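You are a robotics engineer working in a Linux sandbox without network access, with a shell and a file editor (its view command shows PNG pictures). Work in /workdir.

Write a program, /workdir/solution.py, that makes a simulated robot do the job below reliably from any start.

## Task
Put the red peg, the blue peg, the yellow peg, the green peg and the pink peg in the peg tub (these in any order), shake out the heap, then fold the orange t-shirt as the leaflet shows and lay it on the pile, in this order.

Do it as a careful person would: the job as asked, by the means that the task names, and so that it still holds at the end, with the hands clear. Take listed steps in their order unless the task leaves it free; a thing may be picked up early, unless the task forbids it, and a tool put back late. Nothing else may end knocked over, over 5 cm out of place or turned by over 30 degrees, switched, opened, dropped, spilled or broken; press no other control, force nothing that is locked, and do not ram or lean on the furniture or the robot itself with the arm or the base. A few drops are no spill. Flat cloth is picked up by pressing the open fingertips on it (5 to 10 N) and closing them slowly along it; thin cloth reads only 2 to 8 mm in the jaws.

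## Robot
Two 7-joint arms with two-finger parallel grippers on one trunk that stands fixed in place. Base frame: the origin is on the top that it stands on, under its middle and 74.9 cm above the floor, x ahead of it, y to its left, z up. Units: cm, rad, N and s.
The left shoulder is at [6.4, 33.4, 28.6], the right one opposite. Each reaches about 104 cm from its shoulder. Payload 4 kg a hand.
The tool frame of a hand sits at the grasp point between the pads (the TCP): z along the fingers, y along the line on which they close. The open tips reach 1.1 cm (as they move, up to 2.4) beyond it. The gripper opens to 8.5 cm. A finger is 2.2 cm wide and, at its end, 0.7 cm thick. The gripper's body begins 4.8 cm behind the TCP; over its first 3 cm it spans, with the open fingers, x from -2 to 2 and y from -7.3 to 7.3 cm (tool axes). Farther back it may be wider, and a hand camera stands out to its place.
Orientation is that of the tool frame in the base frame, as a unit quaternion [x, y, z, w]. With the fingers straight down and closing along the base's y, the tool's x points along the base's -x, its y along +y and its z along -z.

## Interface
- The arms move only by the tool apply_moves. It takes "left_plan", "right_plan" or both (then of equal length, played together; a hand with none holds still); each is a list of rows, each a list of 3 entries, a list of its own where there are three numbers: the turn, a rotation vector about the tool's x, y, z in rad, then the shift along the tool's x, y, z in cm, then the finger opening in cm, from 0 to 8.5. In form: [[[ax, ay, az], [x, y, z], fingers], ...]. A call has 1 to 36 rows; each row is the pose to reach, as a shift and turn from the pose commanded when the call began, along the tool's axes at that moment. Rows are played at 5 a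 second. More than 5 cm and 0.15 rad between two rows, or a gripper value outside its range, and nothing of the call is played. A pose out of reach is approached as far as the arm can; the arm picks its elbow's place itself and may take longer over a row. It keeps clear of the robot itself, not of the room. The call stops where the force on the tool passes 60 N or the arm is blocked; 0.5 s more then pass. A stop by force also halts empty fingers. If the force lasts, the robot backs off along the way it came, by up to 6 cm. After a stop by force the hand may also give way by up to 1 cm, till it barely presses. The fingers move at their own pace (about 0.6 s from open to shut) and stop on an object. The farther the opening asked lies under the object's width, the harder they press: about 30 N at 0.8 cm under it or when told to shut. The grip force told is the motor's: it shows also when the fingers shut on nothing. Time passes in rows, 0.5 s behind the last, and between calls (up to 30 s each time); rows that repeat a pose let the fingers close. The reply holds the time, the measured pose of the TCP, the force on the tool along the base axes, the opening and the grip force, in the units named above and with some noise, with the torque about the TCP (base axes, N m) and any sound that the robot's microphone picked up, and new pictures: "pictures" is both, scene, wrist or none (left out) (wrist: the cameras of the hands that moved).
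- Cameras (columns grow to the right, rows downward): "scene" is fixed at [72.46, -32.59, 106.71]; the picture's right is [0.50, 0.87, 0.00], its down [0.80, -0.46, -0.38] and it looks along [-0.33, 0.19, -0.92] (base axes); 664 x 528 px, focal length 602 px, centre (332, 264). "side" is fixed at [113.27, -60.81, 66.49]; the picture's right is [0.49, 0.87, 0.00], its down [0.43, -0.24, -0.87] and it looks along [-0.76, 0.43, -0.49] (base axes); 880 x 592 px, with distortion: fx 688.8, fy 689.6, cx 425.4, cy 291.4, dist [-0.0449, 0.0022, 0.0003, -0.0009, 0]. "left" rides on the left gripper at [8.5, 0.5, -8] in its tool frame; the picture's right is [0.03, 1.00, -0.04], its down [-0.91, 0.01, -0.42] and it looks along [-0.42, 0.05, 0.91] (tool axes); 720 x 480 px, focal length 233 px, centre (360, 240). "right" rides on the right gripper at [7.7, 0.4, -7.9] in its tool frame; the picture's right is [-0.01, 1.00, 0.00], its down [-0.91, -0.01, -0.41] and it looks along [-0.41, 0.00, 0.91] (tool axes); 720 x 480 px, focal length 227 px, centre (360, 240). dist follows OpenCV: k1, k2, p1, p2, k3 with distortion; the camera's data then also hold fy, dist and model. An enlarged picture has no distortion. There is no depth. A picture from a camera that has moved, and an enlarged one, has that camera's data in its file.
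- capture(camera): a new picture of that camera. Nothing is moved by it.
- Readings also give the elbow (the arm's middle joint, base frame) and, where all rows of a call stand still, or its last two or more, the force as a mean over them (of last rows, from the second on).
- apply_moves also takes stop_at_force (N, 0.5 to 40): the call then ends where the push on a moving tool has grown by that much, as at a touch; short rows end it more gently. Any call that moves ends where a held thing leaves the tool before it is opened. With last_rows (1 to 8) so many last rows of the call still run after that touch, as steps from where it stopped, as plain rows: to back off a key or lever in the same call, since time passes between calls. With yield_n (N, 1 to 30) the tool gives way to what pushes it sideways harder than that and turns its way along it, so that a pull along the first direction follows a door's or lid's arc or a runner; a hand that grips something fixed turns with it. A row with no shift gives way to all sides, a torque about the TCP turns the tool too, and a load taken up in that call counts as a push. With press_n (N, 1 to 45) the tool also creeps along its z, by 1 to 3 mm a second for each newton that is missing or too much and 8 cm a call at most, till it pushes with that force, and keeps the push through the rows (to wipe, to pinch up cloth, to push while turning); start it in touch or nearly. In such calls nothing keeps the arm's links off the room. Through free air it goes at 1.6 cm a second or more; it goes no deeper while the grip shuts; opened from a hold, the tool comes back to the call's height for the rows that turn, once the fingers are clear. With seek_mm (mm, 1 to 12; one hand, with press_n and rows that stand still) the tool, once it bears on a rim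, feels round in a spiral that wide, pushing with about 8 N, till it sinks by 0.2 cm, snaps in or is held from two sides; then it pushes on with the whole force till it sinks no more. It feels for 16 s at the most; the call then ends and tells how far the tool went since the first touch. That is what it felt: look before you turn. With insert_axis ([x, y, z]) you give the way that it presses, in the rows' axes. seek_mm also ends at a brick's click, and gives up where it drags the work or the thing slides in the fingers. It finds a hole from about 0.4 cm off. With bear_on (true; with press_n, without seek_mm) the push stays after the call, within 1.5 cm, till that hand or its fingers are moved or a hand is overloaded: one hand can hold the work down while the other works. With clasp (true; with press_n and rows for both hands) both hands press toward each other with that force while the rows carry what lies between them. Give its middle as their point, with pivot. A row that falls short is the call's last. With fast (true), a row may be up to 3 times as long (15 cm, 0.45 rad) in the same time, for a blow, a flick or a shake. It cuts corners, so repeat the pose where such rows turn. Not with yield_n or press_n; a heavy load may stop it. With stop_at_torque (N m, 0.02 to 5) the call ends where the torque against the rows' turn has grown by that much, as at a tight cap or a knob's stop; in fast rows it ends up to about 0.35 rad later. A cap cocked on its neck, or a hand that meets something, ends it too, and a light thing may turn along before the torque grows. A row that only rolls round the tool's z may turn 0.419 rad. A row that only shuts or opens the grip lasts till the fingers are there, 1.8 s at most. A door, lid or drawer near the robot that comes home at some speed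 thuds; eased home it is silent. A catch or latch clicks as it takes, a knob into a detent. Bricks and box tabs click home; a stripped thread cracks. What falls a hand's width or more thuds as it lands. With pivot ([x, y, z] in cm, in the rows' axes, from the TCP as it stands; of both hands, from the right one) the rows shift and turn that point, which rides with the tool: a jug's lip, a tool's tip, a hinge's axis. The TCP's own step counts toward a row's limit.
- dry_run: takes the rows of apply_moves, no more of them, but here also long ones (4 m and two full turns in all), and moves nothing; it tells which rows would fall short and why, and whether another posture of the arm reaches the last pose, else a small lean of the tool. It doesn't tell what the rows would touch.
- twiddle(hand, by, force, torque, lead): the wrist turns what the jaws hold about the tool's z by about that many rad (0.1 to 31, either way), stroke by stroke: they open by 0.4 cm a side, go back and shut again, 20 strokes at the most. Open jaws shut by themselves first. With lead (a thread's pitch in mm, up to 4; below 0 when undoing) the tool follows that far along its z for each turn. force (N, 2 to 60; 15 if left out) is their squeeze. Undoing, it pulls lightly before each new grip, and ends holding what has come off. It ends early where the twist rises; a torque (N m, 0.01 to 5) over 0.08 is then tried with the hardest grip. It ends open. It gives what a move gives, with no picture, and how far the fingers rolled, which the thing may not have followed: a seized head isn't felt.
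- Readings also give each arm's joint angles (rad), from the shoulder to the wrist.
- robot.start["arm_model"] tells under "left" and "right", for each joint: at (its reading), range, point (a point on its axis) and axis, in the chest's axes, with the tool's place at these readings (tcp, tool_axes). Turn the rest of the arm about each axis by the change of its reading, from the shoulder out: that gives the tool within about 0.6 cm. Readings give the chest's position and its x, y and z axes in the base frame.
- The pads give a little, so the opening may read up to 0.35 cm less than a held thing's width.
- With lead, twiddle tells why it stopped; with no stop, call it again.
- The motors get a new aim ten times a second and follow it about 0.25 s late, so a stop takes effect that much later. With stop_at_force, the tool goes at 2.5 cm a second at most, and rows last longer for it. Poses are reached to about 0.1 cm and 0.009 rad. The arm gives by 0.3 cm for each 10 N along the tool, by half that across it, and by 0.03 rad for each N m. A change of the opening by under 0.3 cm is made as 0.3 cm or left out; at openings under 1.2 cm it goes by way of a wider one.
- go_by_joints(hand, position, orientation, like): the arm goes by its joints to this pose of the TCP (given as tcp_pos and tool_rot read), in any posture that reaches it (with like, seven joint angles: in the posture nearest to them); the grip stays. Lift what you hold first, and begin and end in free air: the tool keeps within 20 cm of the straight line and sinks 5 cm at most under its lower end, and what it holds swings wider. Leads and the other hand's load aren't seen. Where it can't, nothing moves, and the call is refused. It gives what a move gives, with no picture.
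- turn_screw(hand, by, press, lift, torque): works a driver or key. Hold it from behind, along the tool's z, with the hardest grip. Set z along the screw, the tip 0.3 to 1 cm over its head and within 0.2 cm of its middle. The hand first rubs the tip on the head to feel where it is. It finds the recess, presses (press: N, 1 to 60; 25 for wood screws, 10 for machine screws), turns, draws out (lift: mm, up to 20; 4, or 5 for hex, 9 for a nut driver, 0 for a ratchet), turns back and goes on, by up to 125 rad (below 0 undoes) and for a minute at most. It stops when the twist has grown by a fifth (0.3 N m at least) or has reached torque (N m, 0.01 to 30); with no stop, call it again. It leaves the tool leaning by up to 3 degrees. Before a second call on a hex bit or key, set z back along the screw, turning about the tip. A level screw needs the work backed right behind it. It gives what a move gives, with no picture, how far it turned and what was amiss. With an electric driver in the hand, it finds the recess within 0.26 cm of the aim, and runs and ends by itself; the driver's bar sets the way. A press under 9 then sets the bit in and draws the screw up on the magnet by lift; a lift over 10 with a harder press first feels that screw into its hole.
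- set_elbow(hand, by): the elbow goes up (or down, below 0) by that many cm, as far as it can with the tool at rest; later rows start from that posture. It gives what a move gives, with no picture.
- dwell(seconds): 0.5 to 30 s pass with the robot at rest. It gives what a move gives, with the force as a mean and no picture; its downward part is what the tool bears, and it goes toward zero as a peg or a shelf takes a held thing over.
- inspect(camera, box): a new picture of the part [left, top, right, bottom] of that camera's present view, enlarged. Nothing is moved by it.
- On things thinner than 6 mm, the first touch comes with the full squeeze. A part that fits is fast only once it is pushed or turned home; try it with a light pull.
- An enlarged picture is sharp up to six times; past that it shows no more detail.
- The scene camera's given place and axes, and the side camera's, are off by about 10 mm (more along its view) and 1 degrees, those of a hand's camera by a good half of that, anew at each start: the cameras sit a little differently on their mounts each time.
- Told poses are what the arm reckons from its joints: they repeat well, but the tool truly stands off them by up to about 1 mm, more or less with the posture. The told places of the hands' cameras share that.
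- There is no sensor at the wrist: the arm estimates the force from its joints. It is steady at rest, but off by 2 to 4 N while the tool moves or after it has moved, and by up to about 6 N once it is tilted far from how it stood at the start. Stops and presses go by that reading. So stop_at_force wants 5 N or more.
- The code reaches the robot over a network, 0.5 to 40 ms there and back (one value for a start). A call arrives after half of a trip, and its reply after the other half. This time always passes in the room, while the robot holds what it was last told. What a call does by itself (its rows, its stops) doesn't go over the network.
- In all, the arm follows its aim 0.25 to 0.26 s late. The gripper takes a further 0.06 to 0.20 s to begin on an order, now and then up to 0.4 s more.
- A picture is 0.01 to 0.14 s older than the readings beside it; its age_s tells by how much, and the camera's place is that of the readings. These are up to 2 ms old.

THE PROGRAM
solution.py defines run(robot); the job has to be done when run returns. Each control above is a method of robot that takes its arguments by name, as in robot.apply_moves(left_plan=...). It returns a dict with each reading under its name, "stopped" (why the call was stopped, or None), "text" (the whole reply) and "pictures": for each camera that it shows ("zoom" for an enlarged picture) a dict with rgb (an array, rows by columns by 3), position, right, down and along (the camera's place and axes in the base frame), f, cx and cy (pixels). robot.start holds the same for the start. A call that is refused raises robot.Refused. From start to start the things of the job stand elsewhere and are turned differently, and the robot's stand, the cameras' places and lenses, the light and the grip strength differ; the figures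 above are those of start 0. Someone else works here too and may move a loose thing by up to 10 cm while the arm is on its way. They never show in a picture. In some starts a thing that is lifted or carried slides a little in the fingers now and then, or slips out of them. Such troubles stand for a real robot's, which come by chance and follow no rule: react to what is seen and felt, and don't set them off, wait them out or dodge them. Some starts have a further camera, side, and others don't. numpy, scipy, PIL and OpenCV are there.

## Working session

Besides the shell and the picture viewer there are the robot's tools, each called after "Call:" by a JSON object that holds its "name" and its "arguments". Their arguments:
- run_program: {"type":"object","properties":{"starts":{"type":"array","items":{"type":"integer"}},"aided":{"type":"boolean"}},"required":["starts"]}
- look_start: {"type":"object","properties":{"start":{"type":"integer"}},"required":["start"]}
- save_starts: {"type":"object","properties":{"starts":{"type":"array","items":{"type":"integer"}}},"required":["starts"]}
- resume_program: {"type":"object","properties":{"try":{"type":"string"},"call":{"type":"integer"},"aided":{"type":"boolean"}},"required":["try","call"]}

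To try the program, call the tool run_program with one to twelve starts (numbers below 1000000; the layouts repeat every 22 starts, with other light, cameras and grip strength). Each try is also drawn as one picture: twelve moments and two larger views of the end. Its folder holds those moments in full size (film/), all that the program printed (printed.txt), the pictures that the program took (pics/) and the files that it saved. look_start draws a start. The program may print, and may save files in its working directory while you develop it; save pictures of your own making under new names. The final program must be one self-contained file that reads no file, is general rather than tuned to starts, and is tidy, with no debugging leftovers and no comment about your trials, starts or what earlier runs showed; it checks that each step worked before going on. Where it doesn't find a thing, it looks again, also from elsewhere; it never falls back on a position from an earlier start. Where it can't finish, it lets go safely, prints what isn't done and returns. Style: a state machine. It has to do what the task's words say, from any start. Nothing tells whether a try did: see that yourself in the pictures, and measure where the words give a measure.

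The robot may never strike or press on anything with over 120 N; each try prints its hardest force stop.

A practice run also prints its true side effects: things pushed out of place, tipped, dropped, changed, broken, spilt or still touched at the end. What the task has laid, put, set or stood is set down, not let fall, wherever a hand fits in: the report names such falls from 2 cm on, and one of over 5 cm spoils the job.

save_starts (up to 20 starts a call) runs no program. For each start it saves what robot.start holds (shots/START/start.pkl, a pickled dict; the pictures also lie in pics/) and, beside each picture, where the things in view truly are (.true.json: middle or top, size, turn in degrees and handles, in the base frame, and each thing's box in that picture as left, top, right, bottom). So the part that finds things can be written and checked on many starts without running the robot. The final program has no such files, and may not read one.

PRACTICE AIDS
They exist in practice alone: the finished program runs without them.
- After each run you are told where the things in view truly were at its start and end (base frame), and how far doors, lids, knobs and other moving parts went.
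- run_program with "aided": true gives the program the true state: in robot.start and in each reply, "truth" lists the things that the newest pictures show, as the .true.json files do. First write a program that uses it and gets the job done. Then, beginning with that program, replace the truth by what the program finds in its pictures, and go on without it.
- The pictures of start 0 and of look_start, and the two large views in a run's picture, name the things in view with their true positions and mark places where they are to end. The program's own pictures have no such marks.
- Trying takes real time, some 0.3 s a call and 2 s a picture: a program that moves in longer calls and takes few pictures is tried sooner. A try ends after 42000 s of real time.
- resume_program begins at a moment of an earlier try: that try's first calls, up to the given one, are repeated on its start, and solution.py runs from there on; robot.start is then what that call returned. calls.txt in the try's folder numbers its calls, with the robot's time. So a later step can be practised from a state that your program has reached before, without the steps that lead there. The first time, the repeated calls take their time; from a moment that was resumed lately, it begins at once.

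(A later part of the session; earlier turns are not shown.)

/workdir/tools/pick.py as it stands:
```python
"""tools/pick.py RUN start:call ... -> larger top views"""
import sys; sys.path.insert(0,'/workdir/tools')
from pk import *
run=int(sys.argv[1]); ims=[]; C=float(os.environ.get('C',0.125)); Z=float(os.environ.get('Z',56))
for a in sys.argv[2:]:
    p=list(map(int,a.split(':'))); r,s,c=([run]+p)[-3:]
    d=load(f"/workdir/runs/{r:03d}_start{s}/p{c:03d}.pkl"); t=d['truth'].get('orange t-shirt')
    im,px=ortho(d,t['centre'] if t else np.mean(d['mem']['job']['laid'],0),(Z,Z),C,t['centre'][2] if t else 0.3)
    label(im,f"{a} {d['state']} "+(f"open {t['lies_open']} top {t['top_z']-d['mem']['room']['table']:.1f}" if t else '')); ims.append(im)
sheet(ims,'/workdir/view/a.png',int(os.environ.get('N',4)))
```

```bash
cd /workdir && cat dev/src/10_arms.py
```

```text
# ---------------------------------------------------------------- the arms

SHOULDER = {hand: np.array([6.0, 33.0 * SIDE[hand], 28.6]) for hand in HANDS}
REST = {hand: np.array([42.0, 44.0 * SIDE[hand], 36.0]) for hand in HANDS}
UPPER_ARM, FOREARM, WRIST_TO_TCP = 42.1, 31.4, 31.0
UNDOABLE = 30.0

# The longest step and turn of a row; the last of these needs fast rows.
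GENTLE, STEADY, BRISK = (2.5, 0.12), (4.2, 0.13), (9.0, 0.3)

# How far each ball of the hand and of the arm may stand off its place, as the arm picks its elbow's place itself.
SWAY = np.array([0, 0, 0, 0.5, 1.0] + [0] * 8 + [1.5, 2.5, 3.2, 3.5, 3.2, 2.5, 1.5])


def hand_balls(grip):
    """Balls (x, y, z, radius) that enclose the hand, in its tool frame; the first five lie on its axis."""
    finger, knuckle = grip / 2 + 0.4, 3.0 + grip / 4
    return np.array([(0, 0, -3, 1.5), (0, 0, -11, 4.5), (0, 0, -17, 4.2), (0, 0, -24, 4.5), (0, 0, -31, 5.2),
                     (0, finger, -1, 1.0), (0, -finger, -1, 1.0), (0, knuckle, -5.5, 2.3), (0, -knuckle, -5.5, 2.3),
                     (8.5, 0, -8.5, 2.6), (-3.9, 0, -11, 2.3), (6, 2.3, -17.5, 3), (6, -2.3, -17.5, 3)], float)


def tip_offset(axes, grip):
    """From the TCP to the point between the fingertips that is level with their lowest edge."""
    beyond = np.sqrt(5.715 ** 2 - (np.asarray(grip) / 2 - 0.55) ** 2) - 3.27
    lower = np.abs(axes[..., 2, 1]) * (0.6 + np.asarray(grip) / 2)
    return axes[..., 2] * beyond[..., None] - axes[..., 0] * np.clip(5 * axes[..., 2:, 0], -1, 1) - lower[..., None] * UP


def tool_axes(heading, lean):
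    """The camera's side faces `heading`; then the fingertips swing out from straight down by `lean`."""
    turn = Rotation.from_rotvec(xyz(-across(lean), 0.0)) * Rotation.from_rotvec(np.asarray(heading)[..., None] * UP)
    return turn.as_matrix() * [1, -1, -1]


def tool_of(poses):
    """The TCP and tool axes of poses, which are (fingertip x, y, z, heading, lean x, lean y, grip)."""
    axes = tool_axes(poses[..., 3], poses[..., 4:6])
    return poses[..., :3] - tip_offset(axes, poses[..., 6]), axes


def azimuth(hand, point):
    return angle_of(np.asarray(point)[..., :2] - SHOULDER[hand][:2])


def raised_elbow(hand, wrist):
    """The centre of the circle that the elbow can swing round, and the elbow at its highest."""
    span = np.clip(norm(wrist - SHOULDER[hand]), 12.0, UPPER_ARM + FOREARM - 0.05)[..., None]
    line = unit(wrist - SHOULDER[hand])
    foot = (UPPER_ARM ** 2 - FOREARM ** 2 + span ** 2) / (2 * span)
    centre = SHOULDER[hand] + foot * line
    return centre, centre + np.sqrt(UPPER_ARM ** 2 - foot ** 2) * unit(UP - line * line[..., 2:])


def strain(hand, points):
    """A quick measure of how awkward places are for a hand's fingertips."""
    radius = norm(points[..., :2] - SHOULDER[hand][:2])
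    upright, leaning = (np.sqrt(over(72.0 ** 2 - (points[..., 2] + 33.4 * math.cos(lean) - 28.6) ** 2))
                        + 33.4 * math.sin(lean) for lean in (deg(10), deg(60)))
    far = 2.0 * (over(radius, upright) / (leaning - upright)) ** 2 + 3.0 * over(radius, leaning - 1)
    near = (over(28.0, radius) / 8) ** 3 + (over(17.0, norm(points[..., :2])) / 4) ** 2
    return far + near + over(15.0, norm(points[..., :2] - SHOULDER[OTHER[hand]][:2]))


def pair_strain(left, right):
    """The same for both hands, with the cost of arms that come close or cross."""
    gaps = []
    for hand, own, other in (("left", left, right), ("right", right, left)):
        arm, offset = own[..., :2] - SHOULDER[hand][:2], other[..., :2] - SHOULDER[hand][:2]
        beside = -SIDE[hand] * (across(unit(arm)) * offset).sum(-1)
        gaps.append(np.where((unit(arm) * offset).sum(-1) < norm(arm), beside, norm(offset - arm)))
    return strain("left", left) + strain("right", right) + (over(11.0, np.minimum(*gaps)) / 7) ** 2


@dataclass
class Way:
    """A point of a path for the fingertips; the planner picks how the hand is turned there."""
    at: np.ndarray
    grip: float = 0.0
    jaws: float = None          # if given, the jaws close level, along this direction
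    slack: float = 0.0          # or up to this far off it
    tilt: float = deg(50)       # and the hand tilts about that line by no more than this
    cant: float = 0.0           # how far the jaws may be out of level
    pitch: float = 0.0          # the tilt about the jaws' line from which `tilt` counts
    scoop: np.ndarray = 0.0     # the lean from which `cant` counts
    lean: np.ndarray = None     # if given, the lean that would be best
    beside: tuple = None        # if given, the frame, size and height of a thing that stands close by
    turn: float = 0.0           # how far what is held has turned since the last point
    rigid: float = 0.0          # how much it matters that the hand neither twists nor pitches against what it holds
    sees: np.ndarray = None     # if given, `at` is a place for the camera, which has to see these points


class Stances:
    """Poses of a hand, with the room they need and their cost; with `most`, only so many of the cheapest."""

    def __init__(self, hand, poses, cost, room, most=None):
        tcp, axes = tool_of(poses)
        shoulder, wrist = SHOULDER[hand], tcp - WRIST_TO_TCP * axes[..., 2]
        elbow = raised_elbow(hand, wrist)[1]
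        on_hand = hand_balls(poses[:, 6].max())
        on_arm = [wrist + f * (elbow - wrist) for f in (0.25, 0.5, 0.75, 1.0)]
        on_arm += [elbow + f * (shoulder - elbow) for f in (0.2, 0.4, 0.6)]
        balls = np.concatenate([tcp[:, None] + on_hand[:, :3] @ axes.transpose(0, 2, 1), np.stack(on_arm, 1)], 1)
        self.radii = np.array([*on_hand[:, 3], 4.6, 4.6, 4.8, 6.0, 5.0, 5.0, 5.0])
        cost = cost + self._joint_cost(shoulder, elbow, wrist, axes) + 0.5 * norm(poses[:, 4:6])
        keep = cost < cost.min() + (25 if most else np.inf)
        cost, poses, balls = cost[keep], poses[keep], balls[keep]
        bulky = self.radii > 2
        columns = np.min([np.hypot(norm(balls[:, :13, :2] - s[:2]), over(balls[:, :13, 2], 33.0)) - 2.5 * (s is not shoulder)
                          for s in SHOULDER.values()], 0) - np.where(balls[:, :13, 2] > 20, 6.0, 4.6)
        spare = room.distance(balls) - self.radii
        cost += 3.0 * over(1.5, spare)[:, bulky].sum(1) + 0.3 * over(4.0, spare[:, bulky].min(1))
        cost += 1.2 * over(5.5, spare[:, 13:].min(1))
        cost += 6.0 * over(self.radii + 0.5, balls[..., 2] - room.table)[:, bulky].sum(1)
        cost += 3.0 * over(self.radii[:13] + 1.5, columns).sum(1)
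        keep = np.argsort(cost)[:most] if most else slice(None)
        self.poses, self.cost, self.balls = poses[keep], cost[keep], balls[keep]

    @staticmethod
    def _joint_cost(shoulder, elbow, wrist, axes):
        span, forearm = norm(wrist - shoulder), unit(wrist - elbow)
        outward = unit(xyz(wrist - shoulder, 0.0))
        pitch = np.arcsin((unit(elbow - shoulder) * outward).sum(-1))
        hinge = np.cross(forearm, axes[..., 2])
        bend = np.arccos(np.clip((forearm * axes[..., 2]).sum(-1), -1, 1))
        droop = np.arcsin(np.clip((hinge * np.cross(UP, outward)).sum(-1), -1, 1))
        roll = np.arccos(np.clip(-(unit(hinge) * axes[..., 1]).sum(-1), -1, 1))
        return (12 * over(span, 72.0) + 0.05 * over(span, 62.0) + 12 * over(26.0, span) + 1.5 * over(deg(10), pitch)
                + 40 * over(bend, deg(110)) + 12 * over(deg(18), droop) + 20 * over(roll, deg(145)) + 0.04 * roll ** 2)

    def gaps_to(self, other, choice, slim):
        """The gaps to one pose of the other arm; a slim arm has nothing standing off its axis."""
        use = np.r_[0:5, 13:20] if slim else np.arange(20)
        balls, radii = other.balls[choice, use], (other.radii + SWAY)[use]
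        flat = self.balls.reshape(-1, 3)
        apart = np.sqrt(over((flat ** 2).sum(1)[:, None] + (balls ** 2).sum(1) - 2 * flat @ balls.T))
        return ((apart - radii).min(1).reshape(len(self.poses), -1) - self.radii - SWAY).min(1)

    def gaps(self, other):
        """The gaps to the other arm, pose by pose."""
        apart = norm(self.balls[:, :, None] - other.balls[:, None])
        return (apart - (self.radii + SWAY)[:, None] - other.radii - SWAY).min((1, 2))


class Arms:
    """Plans and plays the moves of both arms."""

    def __init__(self, robot, room):
        self.robot, self.room, self.now = robot, room, robot.start
        self.grip = {hand: min(8.5, self.opening(hand)) for hand in HANDS}
        self.meetings = 0
        self.pressing = {}      # the commanded axes of hands that give under a press
        self.mount = {}
        for hand in HANDS:
            picture = robot.start["pictures"].get(hand) or robot.capture(camera=hand)["pictures"][hand]
            tcp, axes = self.tool(hand)
            self.mount[hand] = ((picture["position"] - tcp) @ axes,
                                np.array([picture["right"], picture["down"], picture["along"]]) @ axes,
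                                np.array([picture["cx"], picture["cy"]]) / picture["f"])

    def tool(self, hand):
        return np.array(self.now[hand + "_tcp_pos"]), Rotation.from_quat(self.now[hand + "_tool_rot"]).as_matrix()

    def pose(self, hand):
        tcp, axes = self.tool(hand)
        tip = tcp + tip_offset(axes, self.grip[hand])
        lean = unit(axes[:2, 2]) * math.acos(min(1.0, -axes[2, 2]))
        upright = Rotation.from_rotvec(xyz(across(lean), 0.0)).apply(axes[:, 0])
        heading = azimuth(hand, tip) + wrap(angle_of(upright) - azimuth(hand, tip))
        return np.array([*tip, heading, *lean, self.grip[hand]])

    def tip(self, hand):
        return self.pose(hand)[:3]

    def opening(self, hand):
        return float(self.now[hand + "_opening"])

    def force(self, hand):
        return np.array(self.now[hand + "_wrist_force"])

    def call(self, control, **arguments):
        try:
            reply = getattr(self.robot, control)(**arguments)
        except self.robot.Refused as refusal:
            raise Trouble(f"{control} was refused: {refusal}") from refusal
        if "left_tcp_pos" in reply:
            self.now, self.pressing = reply, {}
        return reply

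    # ---- planning

    def nearness(self, gap):
        """The cost of a gap between the arms; it grows each time that they have been in each other's way."""
        return 6.0 * over(1.2, gap) + (0.25 + 0.5 * min(self.meetings, 3)) * over(4.5, gap)

    def stances(self, hand, way):
        facing = azimuth(hand, way.at)
        if way.jaws is None:
            turn, out, side = (np.radians(a).ravel() for a in np.meshgrid(
                np.arange(-150, 151, 15), (-45, -30, -15, 0, 12, 24, 36, 48, 60, 70), (-32, -14, 0, 14, 32)))
            heading = round(facing / deg(15)) * deg(15) + turn
            lean, cost = out[:, None] * along(facing) + side[:, None] * across(along(facing)), 0 * turn
        else:
            off, flip, out, side = (a.ravel() for a in np.meshgrid(
                np.linspace(-way.slack, way.slack, 1 + 2 * math.ceil(way.slack / deg(15) - 0.01)), (-1, 0, 1),
                np.linspace(-way.tilt, way.tilt, 1 + 2 * math.ceil(way.tilt / deg(7))),
                np.linspace(-way.cant, way.cant, 1 + 2 * math.ceil(way.cant / deg(8)))))
            heading = facing + wrap(way.jaws + math.pi / 2 + off - facing, math.pi) + flip * math.pi
            lean = (way.pitch + out[:, None]) * along(heading) + side[:, None] * across(along(heading)) + way.scoop
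            cost = 4 * off ** 2 + 99 * (np.abs(heading - facing) > deg(165))
            cost += out ** 2 + 20 * side ** 2 if way.lean is None else 0
        if way.lean is not None:
            cost += 2.5 * norm(lean - way.lean) ** 2
        if way.beside:
            (frame, size, top), axes, balls = way.beside, tool_axes(heading, lean), hand_balls(way.grip)
            points = way.at + balls[:, :3] @ axes.transpose(0, 2, 1) - tip_offset(axes, way.grip)[:, None]
            outside = xyz(np.abs(frame.local(points[..., :2])) - np.divide(size, 2), points[..., 2] - way.at[2] - top)
            cost += 4 * over(balls[:, 3], norm(over(outside))).sum(1) + 0.4 * over(norm(points[:, 4] - SHOULDER[hand]), 69.0)
        tips = np.tile(np.asarray(way.at, float), (len(heading), 1))
        if way.sees is not None:
            shifts = np.repeat([-24.0, -16.0, -8.0, 0.0, 10.0], len(heading))
            heading, lean = np.tile(heading, 5), np.tile(lean, (5, 1))
            tips, cost = self._viewpoints(hand, way, way.at + shifts[:, None] * xyz(along(facing), 0.0), heading, lean)
            cost += 0.1 * np.abs(shifts)
        keep = cost < cost.min() + 12
        poses = np.column_stack([tips, heading, lean, np.full(len(tips), way.grip)])
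        return Stances(hand, poses[keep], cost[keep], self.room, 450)

    def _viewpoints(self, hand, way, cameras, heading, lean):
        """The fingertips' places for these places of the camera, and the cost of what it would miss."""
        offset, camera_axes, half_field = self.mount[hand]
        axes = tool_axes(heading, lean)
        rays = unit(way.sees - cameras[:, None]) @ axes
        seen = rays @ camera_axes.T
        outside = over(np.abs(np.arctan2(seen[..., :2], seen[..., 2:])), np.arctan(half_field) - 0.05).sum(-1)
        covered = over(np.arctan2(-rays[..., 0], rays[..., 2]), math.atan2(offset[0] - 1.8, 2.5 - offset[2]))
        return cameras - axes @ offset + tip_offset(axes, way.grip), 25 * (outside + covered).max(1)

    def plan(self, ways, from_here=True):
        """The cheapest poses through each hand's ways, and the cost of the worst point and of the whole.

        For a way that is None, the hand stays as it stands now.
        """
        count = len(next(iter(ways.values())))
        stances, steps = {}, {}
        for hand in HANDS if from_here else ways:
            path = [None] * from_here + ways.get(hand, [None] * count)
            still = Stances(hand, self.pose(hand)[None], 0.0, self.room)
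            still.cost[:] = 0
            known = {key: self.stances(hand, way) if way else still for key, way in {id(way): way for way in path}.items()}
            stances[hand] = [known[id(way)] for way in path]
            steps[hand] = [self._step_cost(a.poses, b.poses, *((way.turn, way.rigid) if a is not b and way else ()))
                           for a, b, way in zip(stances[hand], stances[hand][1:], path[1:])]
        extra = {hand: [0.0] * len(stances[hand]) for hand in stances}
        chosen = {hand: self._cheapest(stances[hand], steps[hand], extra[hand]) for hand in stances}
        for slim, hand in itertools.product((True, False), HANDS) if len(stances) == 2 else ():
            extra[hand] = [self.nearness(own.gaps_to(other, choice, slim)) for own, other, choice
                           in zip(stances[hand], stances[OTHER[hand]], chosen[OTHER[hand]][0])]
            chosen[hand] = self._cheapest(stances[hand], steps[hand], extra[hand])
        worst = max((stance.cost + more)[choice] for hand in stances for stance, more, choice
                    in list(zip(stances[hand], extra[hand], chosen[hand][0]))[-count:])
        poses = {hand: np.array([s.poses[c] for s, c in zip(stances[hand], chosen[hand][0])])[-count:] for hand in ways}
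        return poses, worst, sum(total for _, total in chosen.values())

    @staticmethod
    def _step_cost(before, after, turn=0.0, rigid=0.0):
        before, after = before.astype(np.float32), after.astype(np.float32)
        twist = np.abs(after[None, :, 3] - before[:, None, 3] - np.float32(turn))
        swing = np.hypot(after[None, :, 4] - before[:, None, 4], after[None, :, 5] - before[:, None, 5])
        stiff = 1.5 if max(before[0, 6], after[0, 6]) < 2 else 0.15
        short = 1 + 20 * math.exp(-norm(after[0, :3] - before[0, :3]) / 3)
        first, second = ((poses[:, 4:6] * along(poses[:, 3])).sum(1) for poses in (before, after))
        wrench = twist + np.abs(second - first[:, None])
        return short * (stiff * twist + 0.3 * swing) + 0.2 * twist ** 2 + 0.6 * swing ** 2 + rigid * wrench

    @staticmethod
    def _cheapest(stances, steps, extra):
        total, back = stances[0].cost + extra[0], []
        for stance, step, more in zip(stances[1:], steps, extra[1:]):
            through = total[:, None].astype(np.float32) + step
            back.append(through.argmin(0))
            total = through.min(0) + stance.cost + more
        choices = [int(total.argmin())]
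        for pointers in reversed(back):
            choices.insert(0, int(pointers[choices[0]]))
        return choices, float(total.min())

    def cost(self, ways):
        return self.plan(ways, from_here=False)[2]

    def route(self, ways, then):
        """Poses through the ways from which those in `then` can follow, the cost of the worst point, and the arms' least gap.

        More points are put in where the straight way between two poses is worse than either.
        """
        more = max(map(len, then.values()), default=0)
        for _ in range(3):
            count = len(next(iter(ways.values())))
            poses, worst, _ = self.plan({hand: path + then.get(hand, path[-1:] * more) for hand, path in ways.items()})
            paths = {hand: np.vstack([self.pose(hand), *poses.get(hand, [self.pose(hand)] * count)[:count]]) for hand in HANDS}
            left, right = (Stances(hand, np.linspace(path[:-1], path[1:], 7).reshape(-1, 7), 0.0, self.room)
                           for hand, path in paths.items())
            gaps = left.gaps(right)
            cost = (np.maximum(left.cost, right.cost) + self.nearness(gaps)).reshape(7, count)
            excess = cost.max(0) - np.maximum(cost[0], cost[-1])
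            if excess.max() < 2:
                break
            ways = {hand: list(path) for hand, path in ways.items()}
            for k, (hand, path) in itertools.product(np.flatnonzero(excess >= 2)[::-1], ways.items()):
                way = path[k] and replace(path[k], turn=path[k].turn / 2)
                path[k:k + 1] = [way and Way(paths[hand][k:k + 2, :3].mean(0), way.grip, turn=way.turn, rigid=way.rigid), way]
        return {hand: paths[hand][1:] for hand in ways}, max(worst, excess.max()), gaps.min()

    # ---- moving

    def play(self, poses, pace=STEADY, hold=0, **options):
        """Go through the poses; returns whether a touch that was asked for ended the move."""
        paths = {hand: [self.pose(hand)] for hand in poses}
        for goals in zip(*poses.values()):
            stretches = [(path[-1], goal) for path, goal in zip(paths.values(), goals)]
            landing = pace[0] > 5 and any(goal[2] < min(start[2] - 1, self.room.table + 10) for start, goal in stretches)
            rows = next((n for n in range(1, 60) if all(self._within(hand, np.linspace(*stretch, n + 1), STEADY if landing else pace)
                                                        for hand, stretch in zip(paths, stretches))), 60)
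            for path, stretch in zip(paths.values(), stretches):
                path.extend(np.linspace(*stretch, rows + 1)[1:])
        paths = {hand: np.array(path[1:] + path[-1:] * hold) for hand, path in paths.items()}
        if pace[0] > 5:
            options["fast"] = True
        done, setbacks = 0, 0
        while done < len(next(iter(paths.values()))):
            part = {hand: path[done:done + 36] for hand, path in paths.items()}
            gives = bool(self.pressing) or "press_n" in options
            reply = self.call("apply_moves", pictures="none", **options,
                              **{hand + "_plan": self._rows(hand, path) for hand, path in part.items()})
            self.grip.update({hand: float(path[-1, 6]) for hand, path in part.items()})
            slipped = "left the tool" in (reply["stopped"] or "")
            if reply["stopped"] and not slipped:
                if "stop_at_force" in options:
                    return True
                raise Trouble(f"a move was stopped: {reply['stopped']}")
            if "fast" in options and not slipped and self._misses(part)[-1] > 0.6:
                self.call("dwell", seconds=0.5)
            misses = self._misses(part)
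            if not slipped and (misses[-1] < 1.5 or gives):
                self.pressing = {hand: tool_of(path[-1])[1] for hand, path in part.items() if "press_n" in options}
                done += 36
                continue
            if slipped and any(self.opening(hand) < self.grip[hand] + 0.08 for hand in part if self.grip[hand] < 2):
                raise Trouble("what was held left the fingers")
            blocked = max(norm(self.force(hand)) for hand in part) > 12
            if blocked or setbacks > 2 or not (slipped or any([self.raise_elbow(hand) for hand in part])):
                self.meetings += "other arm" in reply["text"]
                raise Trouble("a move fell short")
            done, setbacks = done + int(misses.argmin()), setbacks + 1
        return False

    def _misses(self, paths):
        """How far the hands are from each row of their paths."""
        return np.max([norm((path - self.pose(hand))[:, :6] * [1, 1, 1, 0, 5, 5]) for hand, path in paths.items()], 0)

    @staticmethod
    def _within(hand, path, pace):
        """Whether these rows keep to a pace, and ask no more of the shoulder and the elbow than they can follow."""
        tcp, axes = tool_of(path)
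        turns = Rotation.from_matrix(axes[:-1].transpose(0, 2, 1) @ axes[1:]).magnitude()
        wrist = tcp - WRIST_TO_TCP * axes[..., 2]
        forearm = unit(wrist - raised_elbow(hand, wrist)[1])
        return (norm(np.diff(path[:, :3], axis=0)).max() <= pace[0] and norm(np.diff(tcp, axis=0)).max() <= pace[0] + 0.6
                and turns.max() <= pace[1] and norm(np.diff(forearm, axis=0)).max() <= max(0.16, pace[1] - 0.14)
                and np.abs(wrap(np.diff(azimuth(hand, wrist)))).max() <= 0.24)

    def _rows(self, hand, path):
        origin, start = self.tool(hand)
        start = self.pressing.get(hand, start)
        tcp, axes = tool_of(path)
        turns, shifts = Rotation.from_matrix(start.T @ axes).as_rotvec(), (tcp - origin) @ start
        return [[t.tolist(), s.tolist(), float(g)] for t, s, g in zip(turns, shifts, np.clip(path[:, 6], 0, 8.5))]

    def nudge(self, shifts, grip=None, **options):
        """Shift hands from where they are, through one offset or several, without turning them."""
        poses = {}
        for hand, offsets in shifts.items():
            poses[hand] = self.pose(hand) + np.pad(np.atleast_2d(offsets).astype(float), ((0, 0), (0, 4)))
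            poses[hand][:, 6] = self.grip[hand] if grip is None else grip
        return self.play(poses, **options)

    def go(self, ways, then=None, **options):
        """Go through the ways, in poses from which the ways in `then` can follow."""
        return self.follow(*self.route(ways, then or {})[:2], **options)

    def follow(self, poses, worst, **options):
        if worst > UNDOABLE:
            raise Trouble("the arms can't get there")
        return self.play(poses, **options)

    def travel(self, goals, clearance, then=None, detour=True):
        """Take the hands over everything to their goals: at once, in turn, or by way of their rests if they would meet.

        A hand without a goal goes to its rest.
        """
        rests = {hand: Way(REST[hand], max(self.grip[hand], 3.0)) for hand in HANDS if norm(self.tip(hand) - REST[hand]) > 2}
        detour, goals = detour and len(goals) == 2 and rests, {**rests, **goals}
        if not goals:
            return
        count = 1 + math.ceil(max(norm((goal.at - self.tip(hand))[:2]) for hand, goal in goals.items()) / 16)
        arcs = {hand: self._arc(hand, goal, clearance, count) for hand, goal in goals.items()}
        poses, worst, gap = self.route(arcs, then or {})
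        for first in HANDS if len(goals) == 2 and worst > 3 else ():
            ahead, behind = arcs[first], arcs[OTHER[first]]
            in_turn = self.route({first: ahead + ahead[-1:] * len(behind), OTHER[first]: [None] * len(ahead) + behind}, then or {})
            if in_turn[1] + self.nearness(in_turn[2]) < worst + self.nearness(gap) - 1.5:
                poses, worst, gap = in_turn
        if detour and (gap < 0.5 or worst > UNDOABLE):
            self.travel({}, 16.0)
            return self.travel(goals, clearance, then, False)
        self.follow(poses, worst, pace=BRISK)
        for hand in goals:
            self.raise_elbow(hand)
            wound = abs(self.now[hand + "_joint angles"][0] + SIDE[hand] * azimuth(hand, self.tip(hand))) > 1.7
            if wound and self.tip(hand)[2] > self.room.table + 8:
                self.unwind(hand, self.pose(hand)[:6])

    def _arc(self, hand, goal, clearance, count):
        """Ways round the shoulder to a goal, each high enough for the stretches before and after it."""
        end = goal.at if goal.sees is None else self.stances(hand, goal).poses[0, :3]
        ends = [(azimuth(hand, p), max(20.0, norm(p[:2] - SHOULDER[hand][:2])), p[2]) for p in (self.tip(hand), end)]
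        fine = np.linspace(*ends, 8 * count - 7)
        track = SHOULDER[hand][:2] + along(fine[:, 0]) * fine[:, 1:2]
        return [Way(xyz(track[k], max(fine[k, 2], self.room.highest(track[max(k - 8, 0):k + 9], 5.0) + 6.0,
                                      self.room.table + clearance)), goal.grip) for k in range(0, len(fine), 8)] + [goal]

    def rise(self, height):
        """Open both hands and take them up to at least that height, and toward the middle of their reach."""
        shifts = {}
        for hand in HANDS:
            tip = self.tip(hand)
            climb, radius = over(height, tip[2]), norm(tip[:2] - SHOULDER[hand][:2])
            back = xyz(along(azimuth(hand, tip)), 0.0) * np.clip(48 - radius, -0.8 * climb, 0.4 * climb)
            shifts[hand] = [min(climb, 5.0) * UP + 0.1 * back, climb * UP + back]
        self.nudge(shifts, grip=4.0)

    def part(self):
        """Take each hand a little up and, where there is room, away from the other arm."""
        poses = {}
        for hand in HANDS:
            outward = SIDE[hand] * across(along(azimuth(hand, self.tip(hand))))
            choices = self.pose(hand) + [[*(step * outward), 3, 0, 0, 0, 0] for step in (6, 3, 0)]
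            poses[hand] = Stances(hand, choices, np.arange(3.0), self.room, 1).poses
        self.play(poses)

    def swivel(self, hand):
        """How far the elbow has drifted from its highest place."""
        tcp, axes = self.tool(hand)
        return norm(raised_elbow(hand, tcp - WRIST_TO_TCP * axes[:, 2])[1] - self.now[hand + "_elbow"])

    def raise_elbow(self, hand):
        drifted = self.swivel(hand) > 8.5
        if drifted:
            self.call("set_elbow", hand=hand, by=20)
        return drifted

    def unwind(self, hand, pose):
        """Go by the joints to a pose high over the table, elbow up and wrist unwound."""
        tcp, axes = tool_of(np.array([*pose, self.grip[hand]]))
        self.call("go_by_joints", hand=hand, position=tcp.tolist(), orientation=Rotation.from_matrix(axes).as_quat().tolist(),
                  like=[float(-SIDE[hand] * azimuth(hand, tcp)), 0.4, 0.0, 1.5, 0.0, 1.2, 0.0])
```

```bash
cd /workdir && for s in 96 98 103 108 111; do echo $s; grep -n '== \|inspect' runs/037_start$s/log.txt | grep -A3 -B1 'lay_on_pile' | sed 's/ #.*//' | head -12; done
```

```text
96
264:== see_pile t=381.1 c208
268:== lay_on_pile t=384.5 c210
271:   c213 [2634s] t=387.3 inspect
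280:== check_pile t=410.2 c221
283:   c224 [2993s] t=413.9 inspect
98
324:== see_pile t=499.1 c263
328:== lay_on_pile t=502.5 c265
331:   c268 [3646s] t=505.1 inspect
342:== check_pile t=534.1 c278
345:   c281 [3955s] t=538.2 inspect
--
514:== see_pile t=801.2 c414
518:== lay_on_pile t=803.9 c416
521:   c419 [5516s] t=806.0 inspect
534:== check_pile t=835.9 c430
537:   c433 [5893s] t=839.6 inspect
103
368:== see_pile t=538.1 c278
372:== lay_on_pile t=541.0 c280
375:   c283 [2764s] t=543.7 inspect
385:== check_pile t=575.2 c292
388:   c295 [3155s] t=578.7 inspect
108
549:== see_pile t=909.5 c428
553:== lay_on_pile t=914.8 c430
556:   c433 [6250s] t=918.7 inspect
569:== check_pile t=954.1 c442
574:   c447 [6710s] t=967.7 inspect
111
268:== see_pile t=438.8 c218
272:== lay_on_pile t=441.7 c220
275:   c223 [2851s] t=446.8 inspect
294:== check_pile t=480.7 c233
297:   c236 [3277s] t=486.1 inspect
--
472:== see_pile t=775.8 c372
476:== lay_on_pile t=778.7 c374
480:   c378 [5028s] t=784.0 inspect
495:== check_pile t=818.9 c387
500:   c392 [5328s] t=834.5 inspect
```

```bash
cd /workdir && Z=38 C=0.085 N=4 python3 tools/pick.py 37 96:213 96:224 98:268 98:281 98:419 98:433 103:283 103:295 108:433 108:447 111:378 111:392; sed -n 268,283p runs/037_start96/log.txt | cut -c1-260
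```

```text
/workdir/view/a.png (1341, 1788, 3)
== lay_on_pile t=384.5 c210
   c211 [2633s] t=387.3 apply_m6 R[50.7,-19.3,36] h0 l[0,-0] o4.05 F[1,0,2] sw2
   c212 [2634s] t=387.3 capture
   c213 [2634s] t=387.3 inspect # open 0.28 top 3.8 own [[60.0, -30.0], [66.0, -26.0], [68.0, -21.0], [57.0, -18.0]] neck [62.0, -29.0, 0.0]
   c214 [2641s] t=393.3 apply_m19 L[49.3,-12.4,5.1] h-163 l[33,-2] o5.58 F[-2,-1,2] sw2 R[63.6,-7.5,5.2] h32 l[19,-1] o5.58 F[0,0,0] sw2
   c215 [2652s] t=394.7 apply_m4 L[49.3,-12.2,0.3] h-163 l[39,-0] o5.58 F[-1,-0,1] sw7 R[63.6,-7.5,0.2] h17 l[27,-4] o5.58 F[1,1,1] sw4
   c216 [2685s] t=396.1 apply_m1 L[49.5,-14.1,0.2] h-162 l[40,-1] o0.82 F[-2,-1,8] sw6 R[64.2,-9.1,0.4] h17 l[28,-4] o0.71 F[-0,-1,10] sw4
   c217 [2844s] t=402.7 apply_m30 L[72.5,14.6,29.7] h-180 l[37,9] o0.71 F[-1,-3,-0] sw2 R[87.4,14.7,29.3] h-0 l[37,48] o0.65 F[0,2,-1] sw6
   c218 [2925s] t=406.5 apply_m16 L[72.5,-7.8,6.6] h-180 l[38,-8] o0.71 F[-2,2,3] sw0 R[87.5,-7.6,6.4] h-0 l[37,16] o0.68 F[0,2,1] sw5
   c219 [2948s] t=407.7 apply_m1 L[72.6,-7.9,6.6] h-180 l[38,-8] o4.52 F[-2,0,2] sw0 R[87.6,-7.6,6.7] h-0 l[37,16] o4.49 F[1,1,-0] sw5
   c220 [2971s] t=409.1 apply_m4 L[72.5,-12.9,6.5] h-180 l[42,-8] o4.52 F[-2,1,2] sw2 R[87.5,-12.7,6.4] h-0 l[35,16] o4.49 F[0,1,0] sw6
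   c221 [2988s] t=410.2 apply_m2 L[72.5,-12.8,13.5] h-181 l[42,-8] o4.52 F[-2,-1,1] sw0 R[87.6,-12.8,13.3] h-0 l[35,24] o4.49 F[1,2,1] sw9
== check_pile t=410.2 c221
   c222 [2992s] t=413.9 apply_m15 L[41.8,44,35.9] h-45 l[-0,-0] o4.52 F[0,-1,2] sw1 R[68.4,3.9,33.6] h-15 l[27,28] o4.08 F[1,1,-0] sw6
   c223 [2993s] t=413.9 capture
   c224 [2993s] t=413.9 inspect # open 0.3 top 8.8 own [[75.0, 8.0], [88.0, 7.0], [88.0, 6.0], [78.0, 0.0]] neck [77.0, 10.0, 5.0]
```

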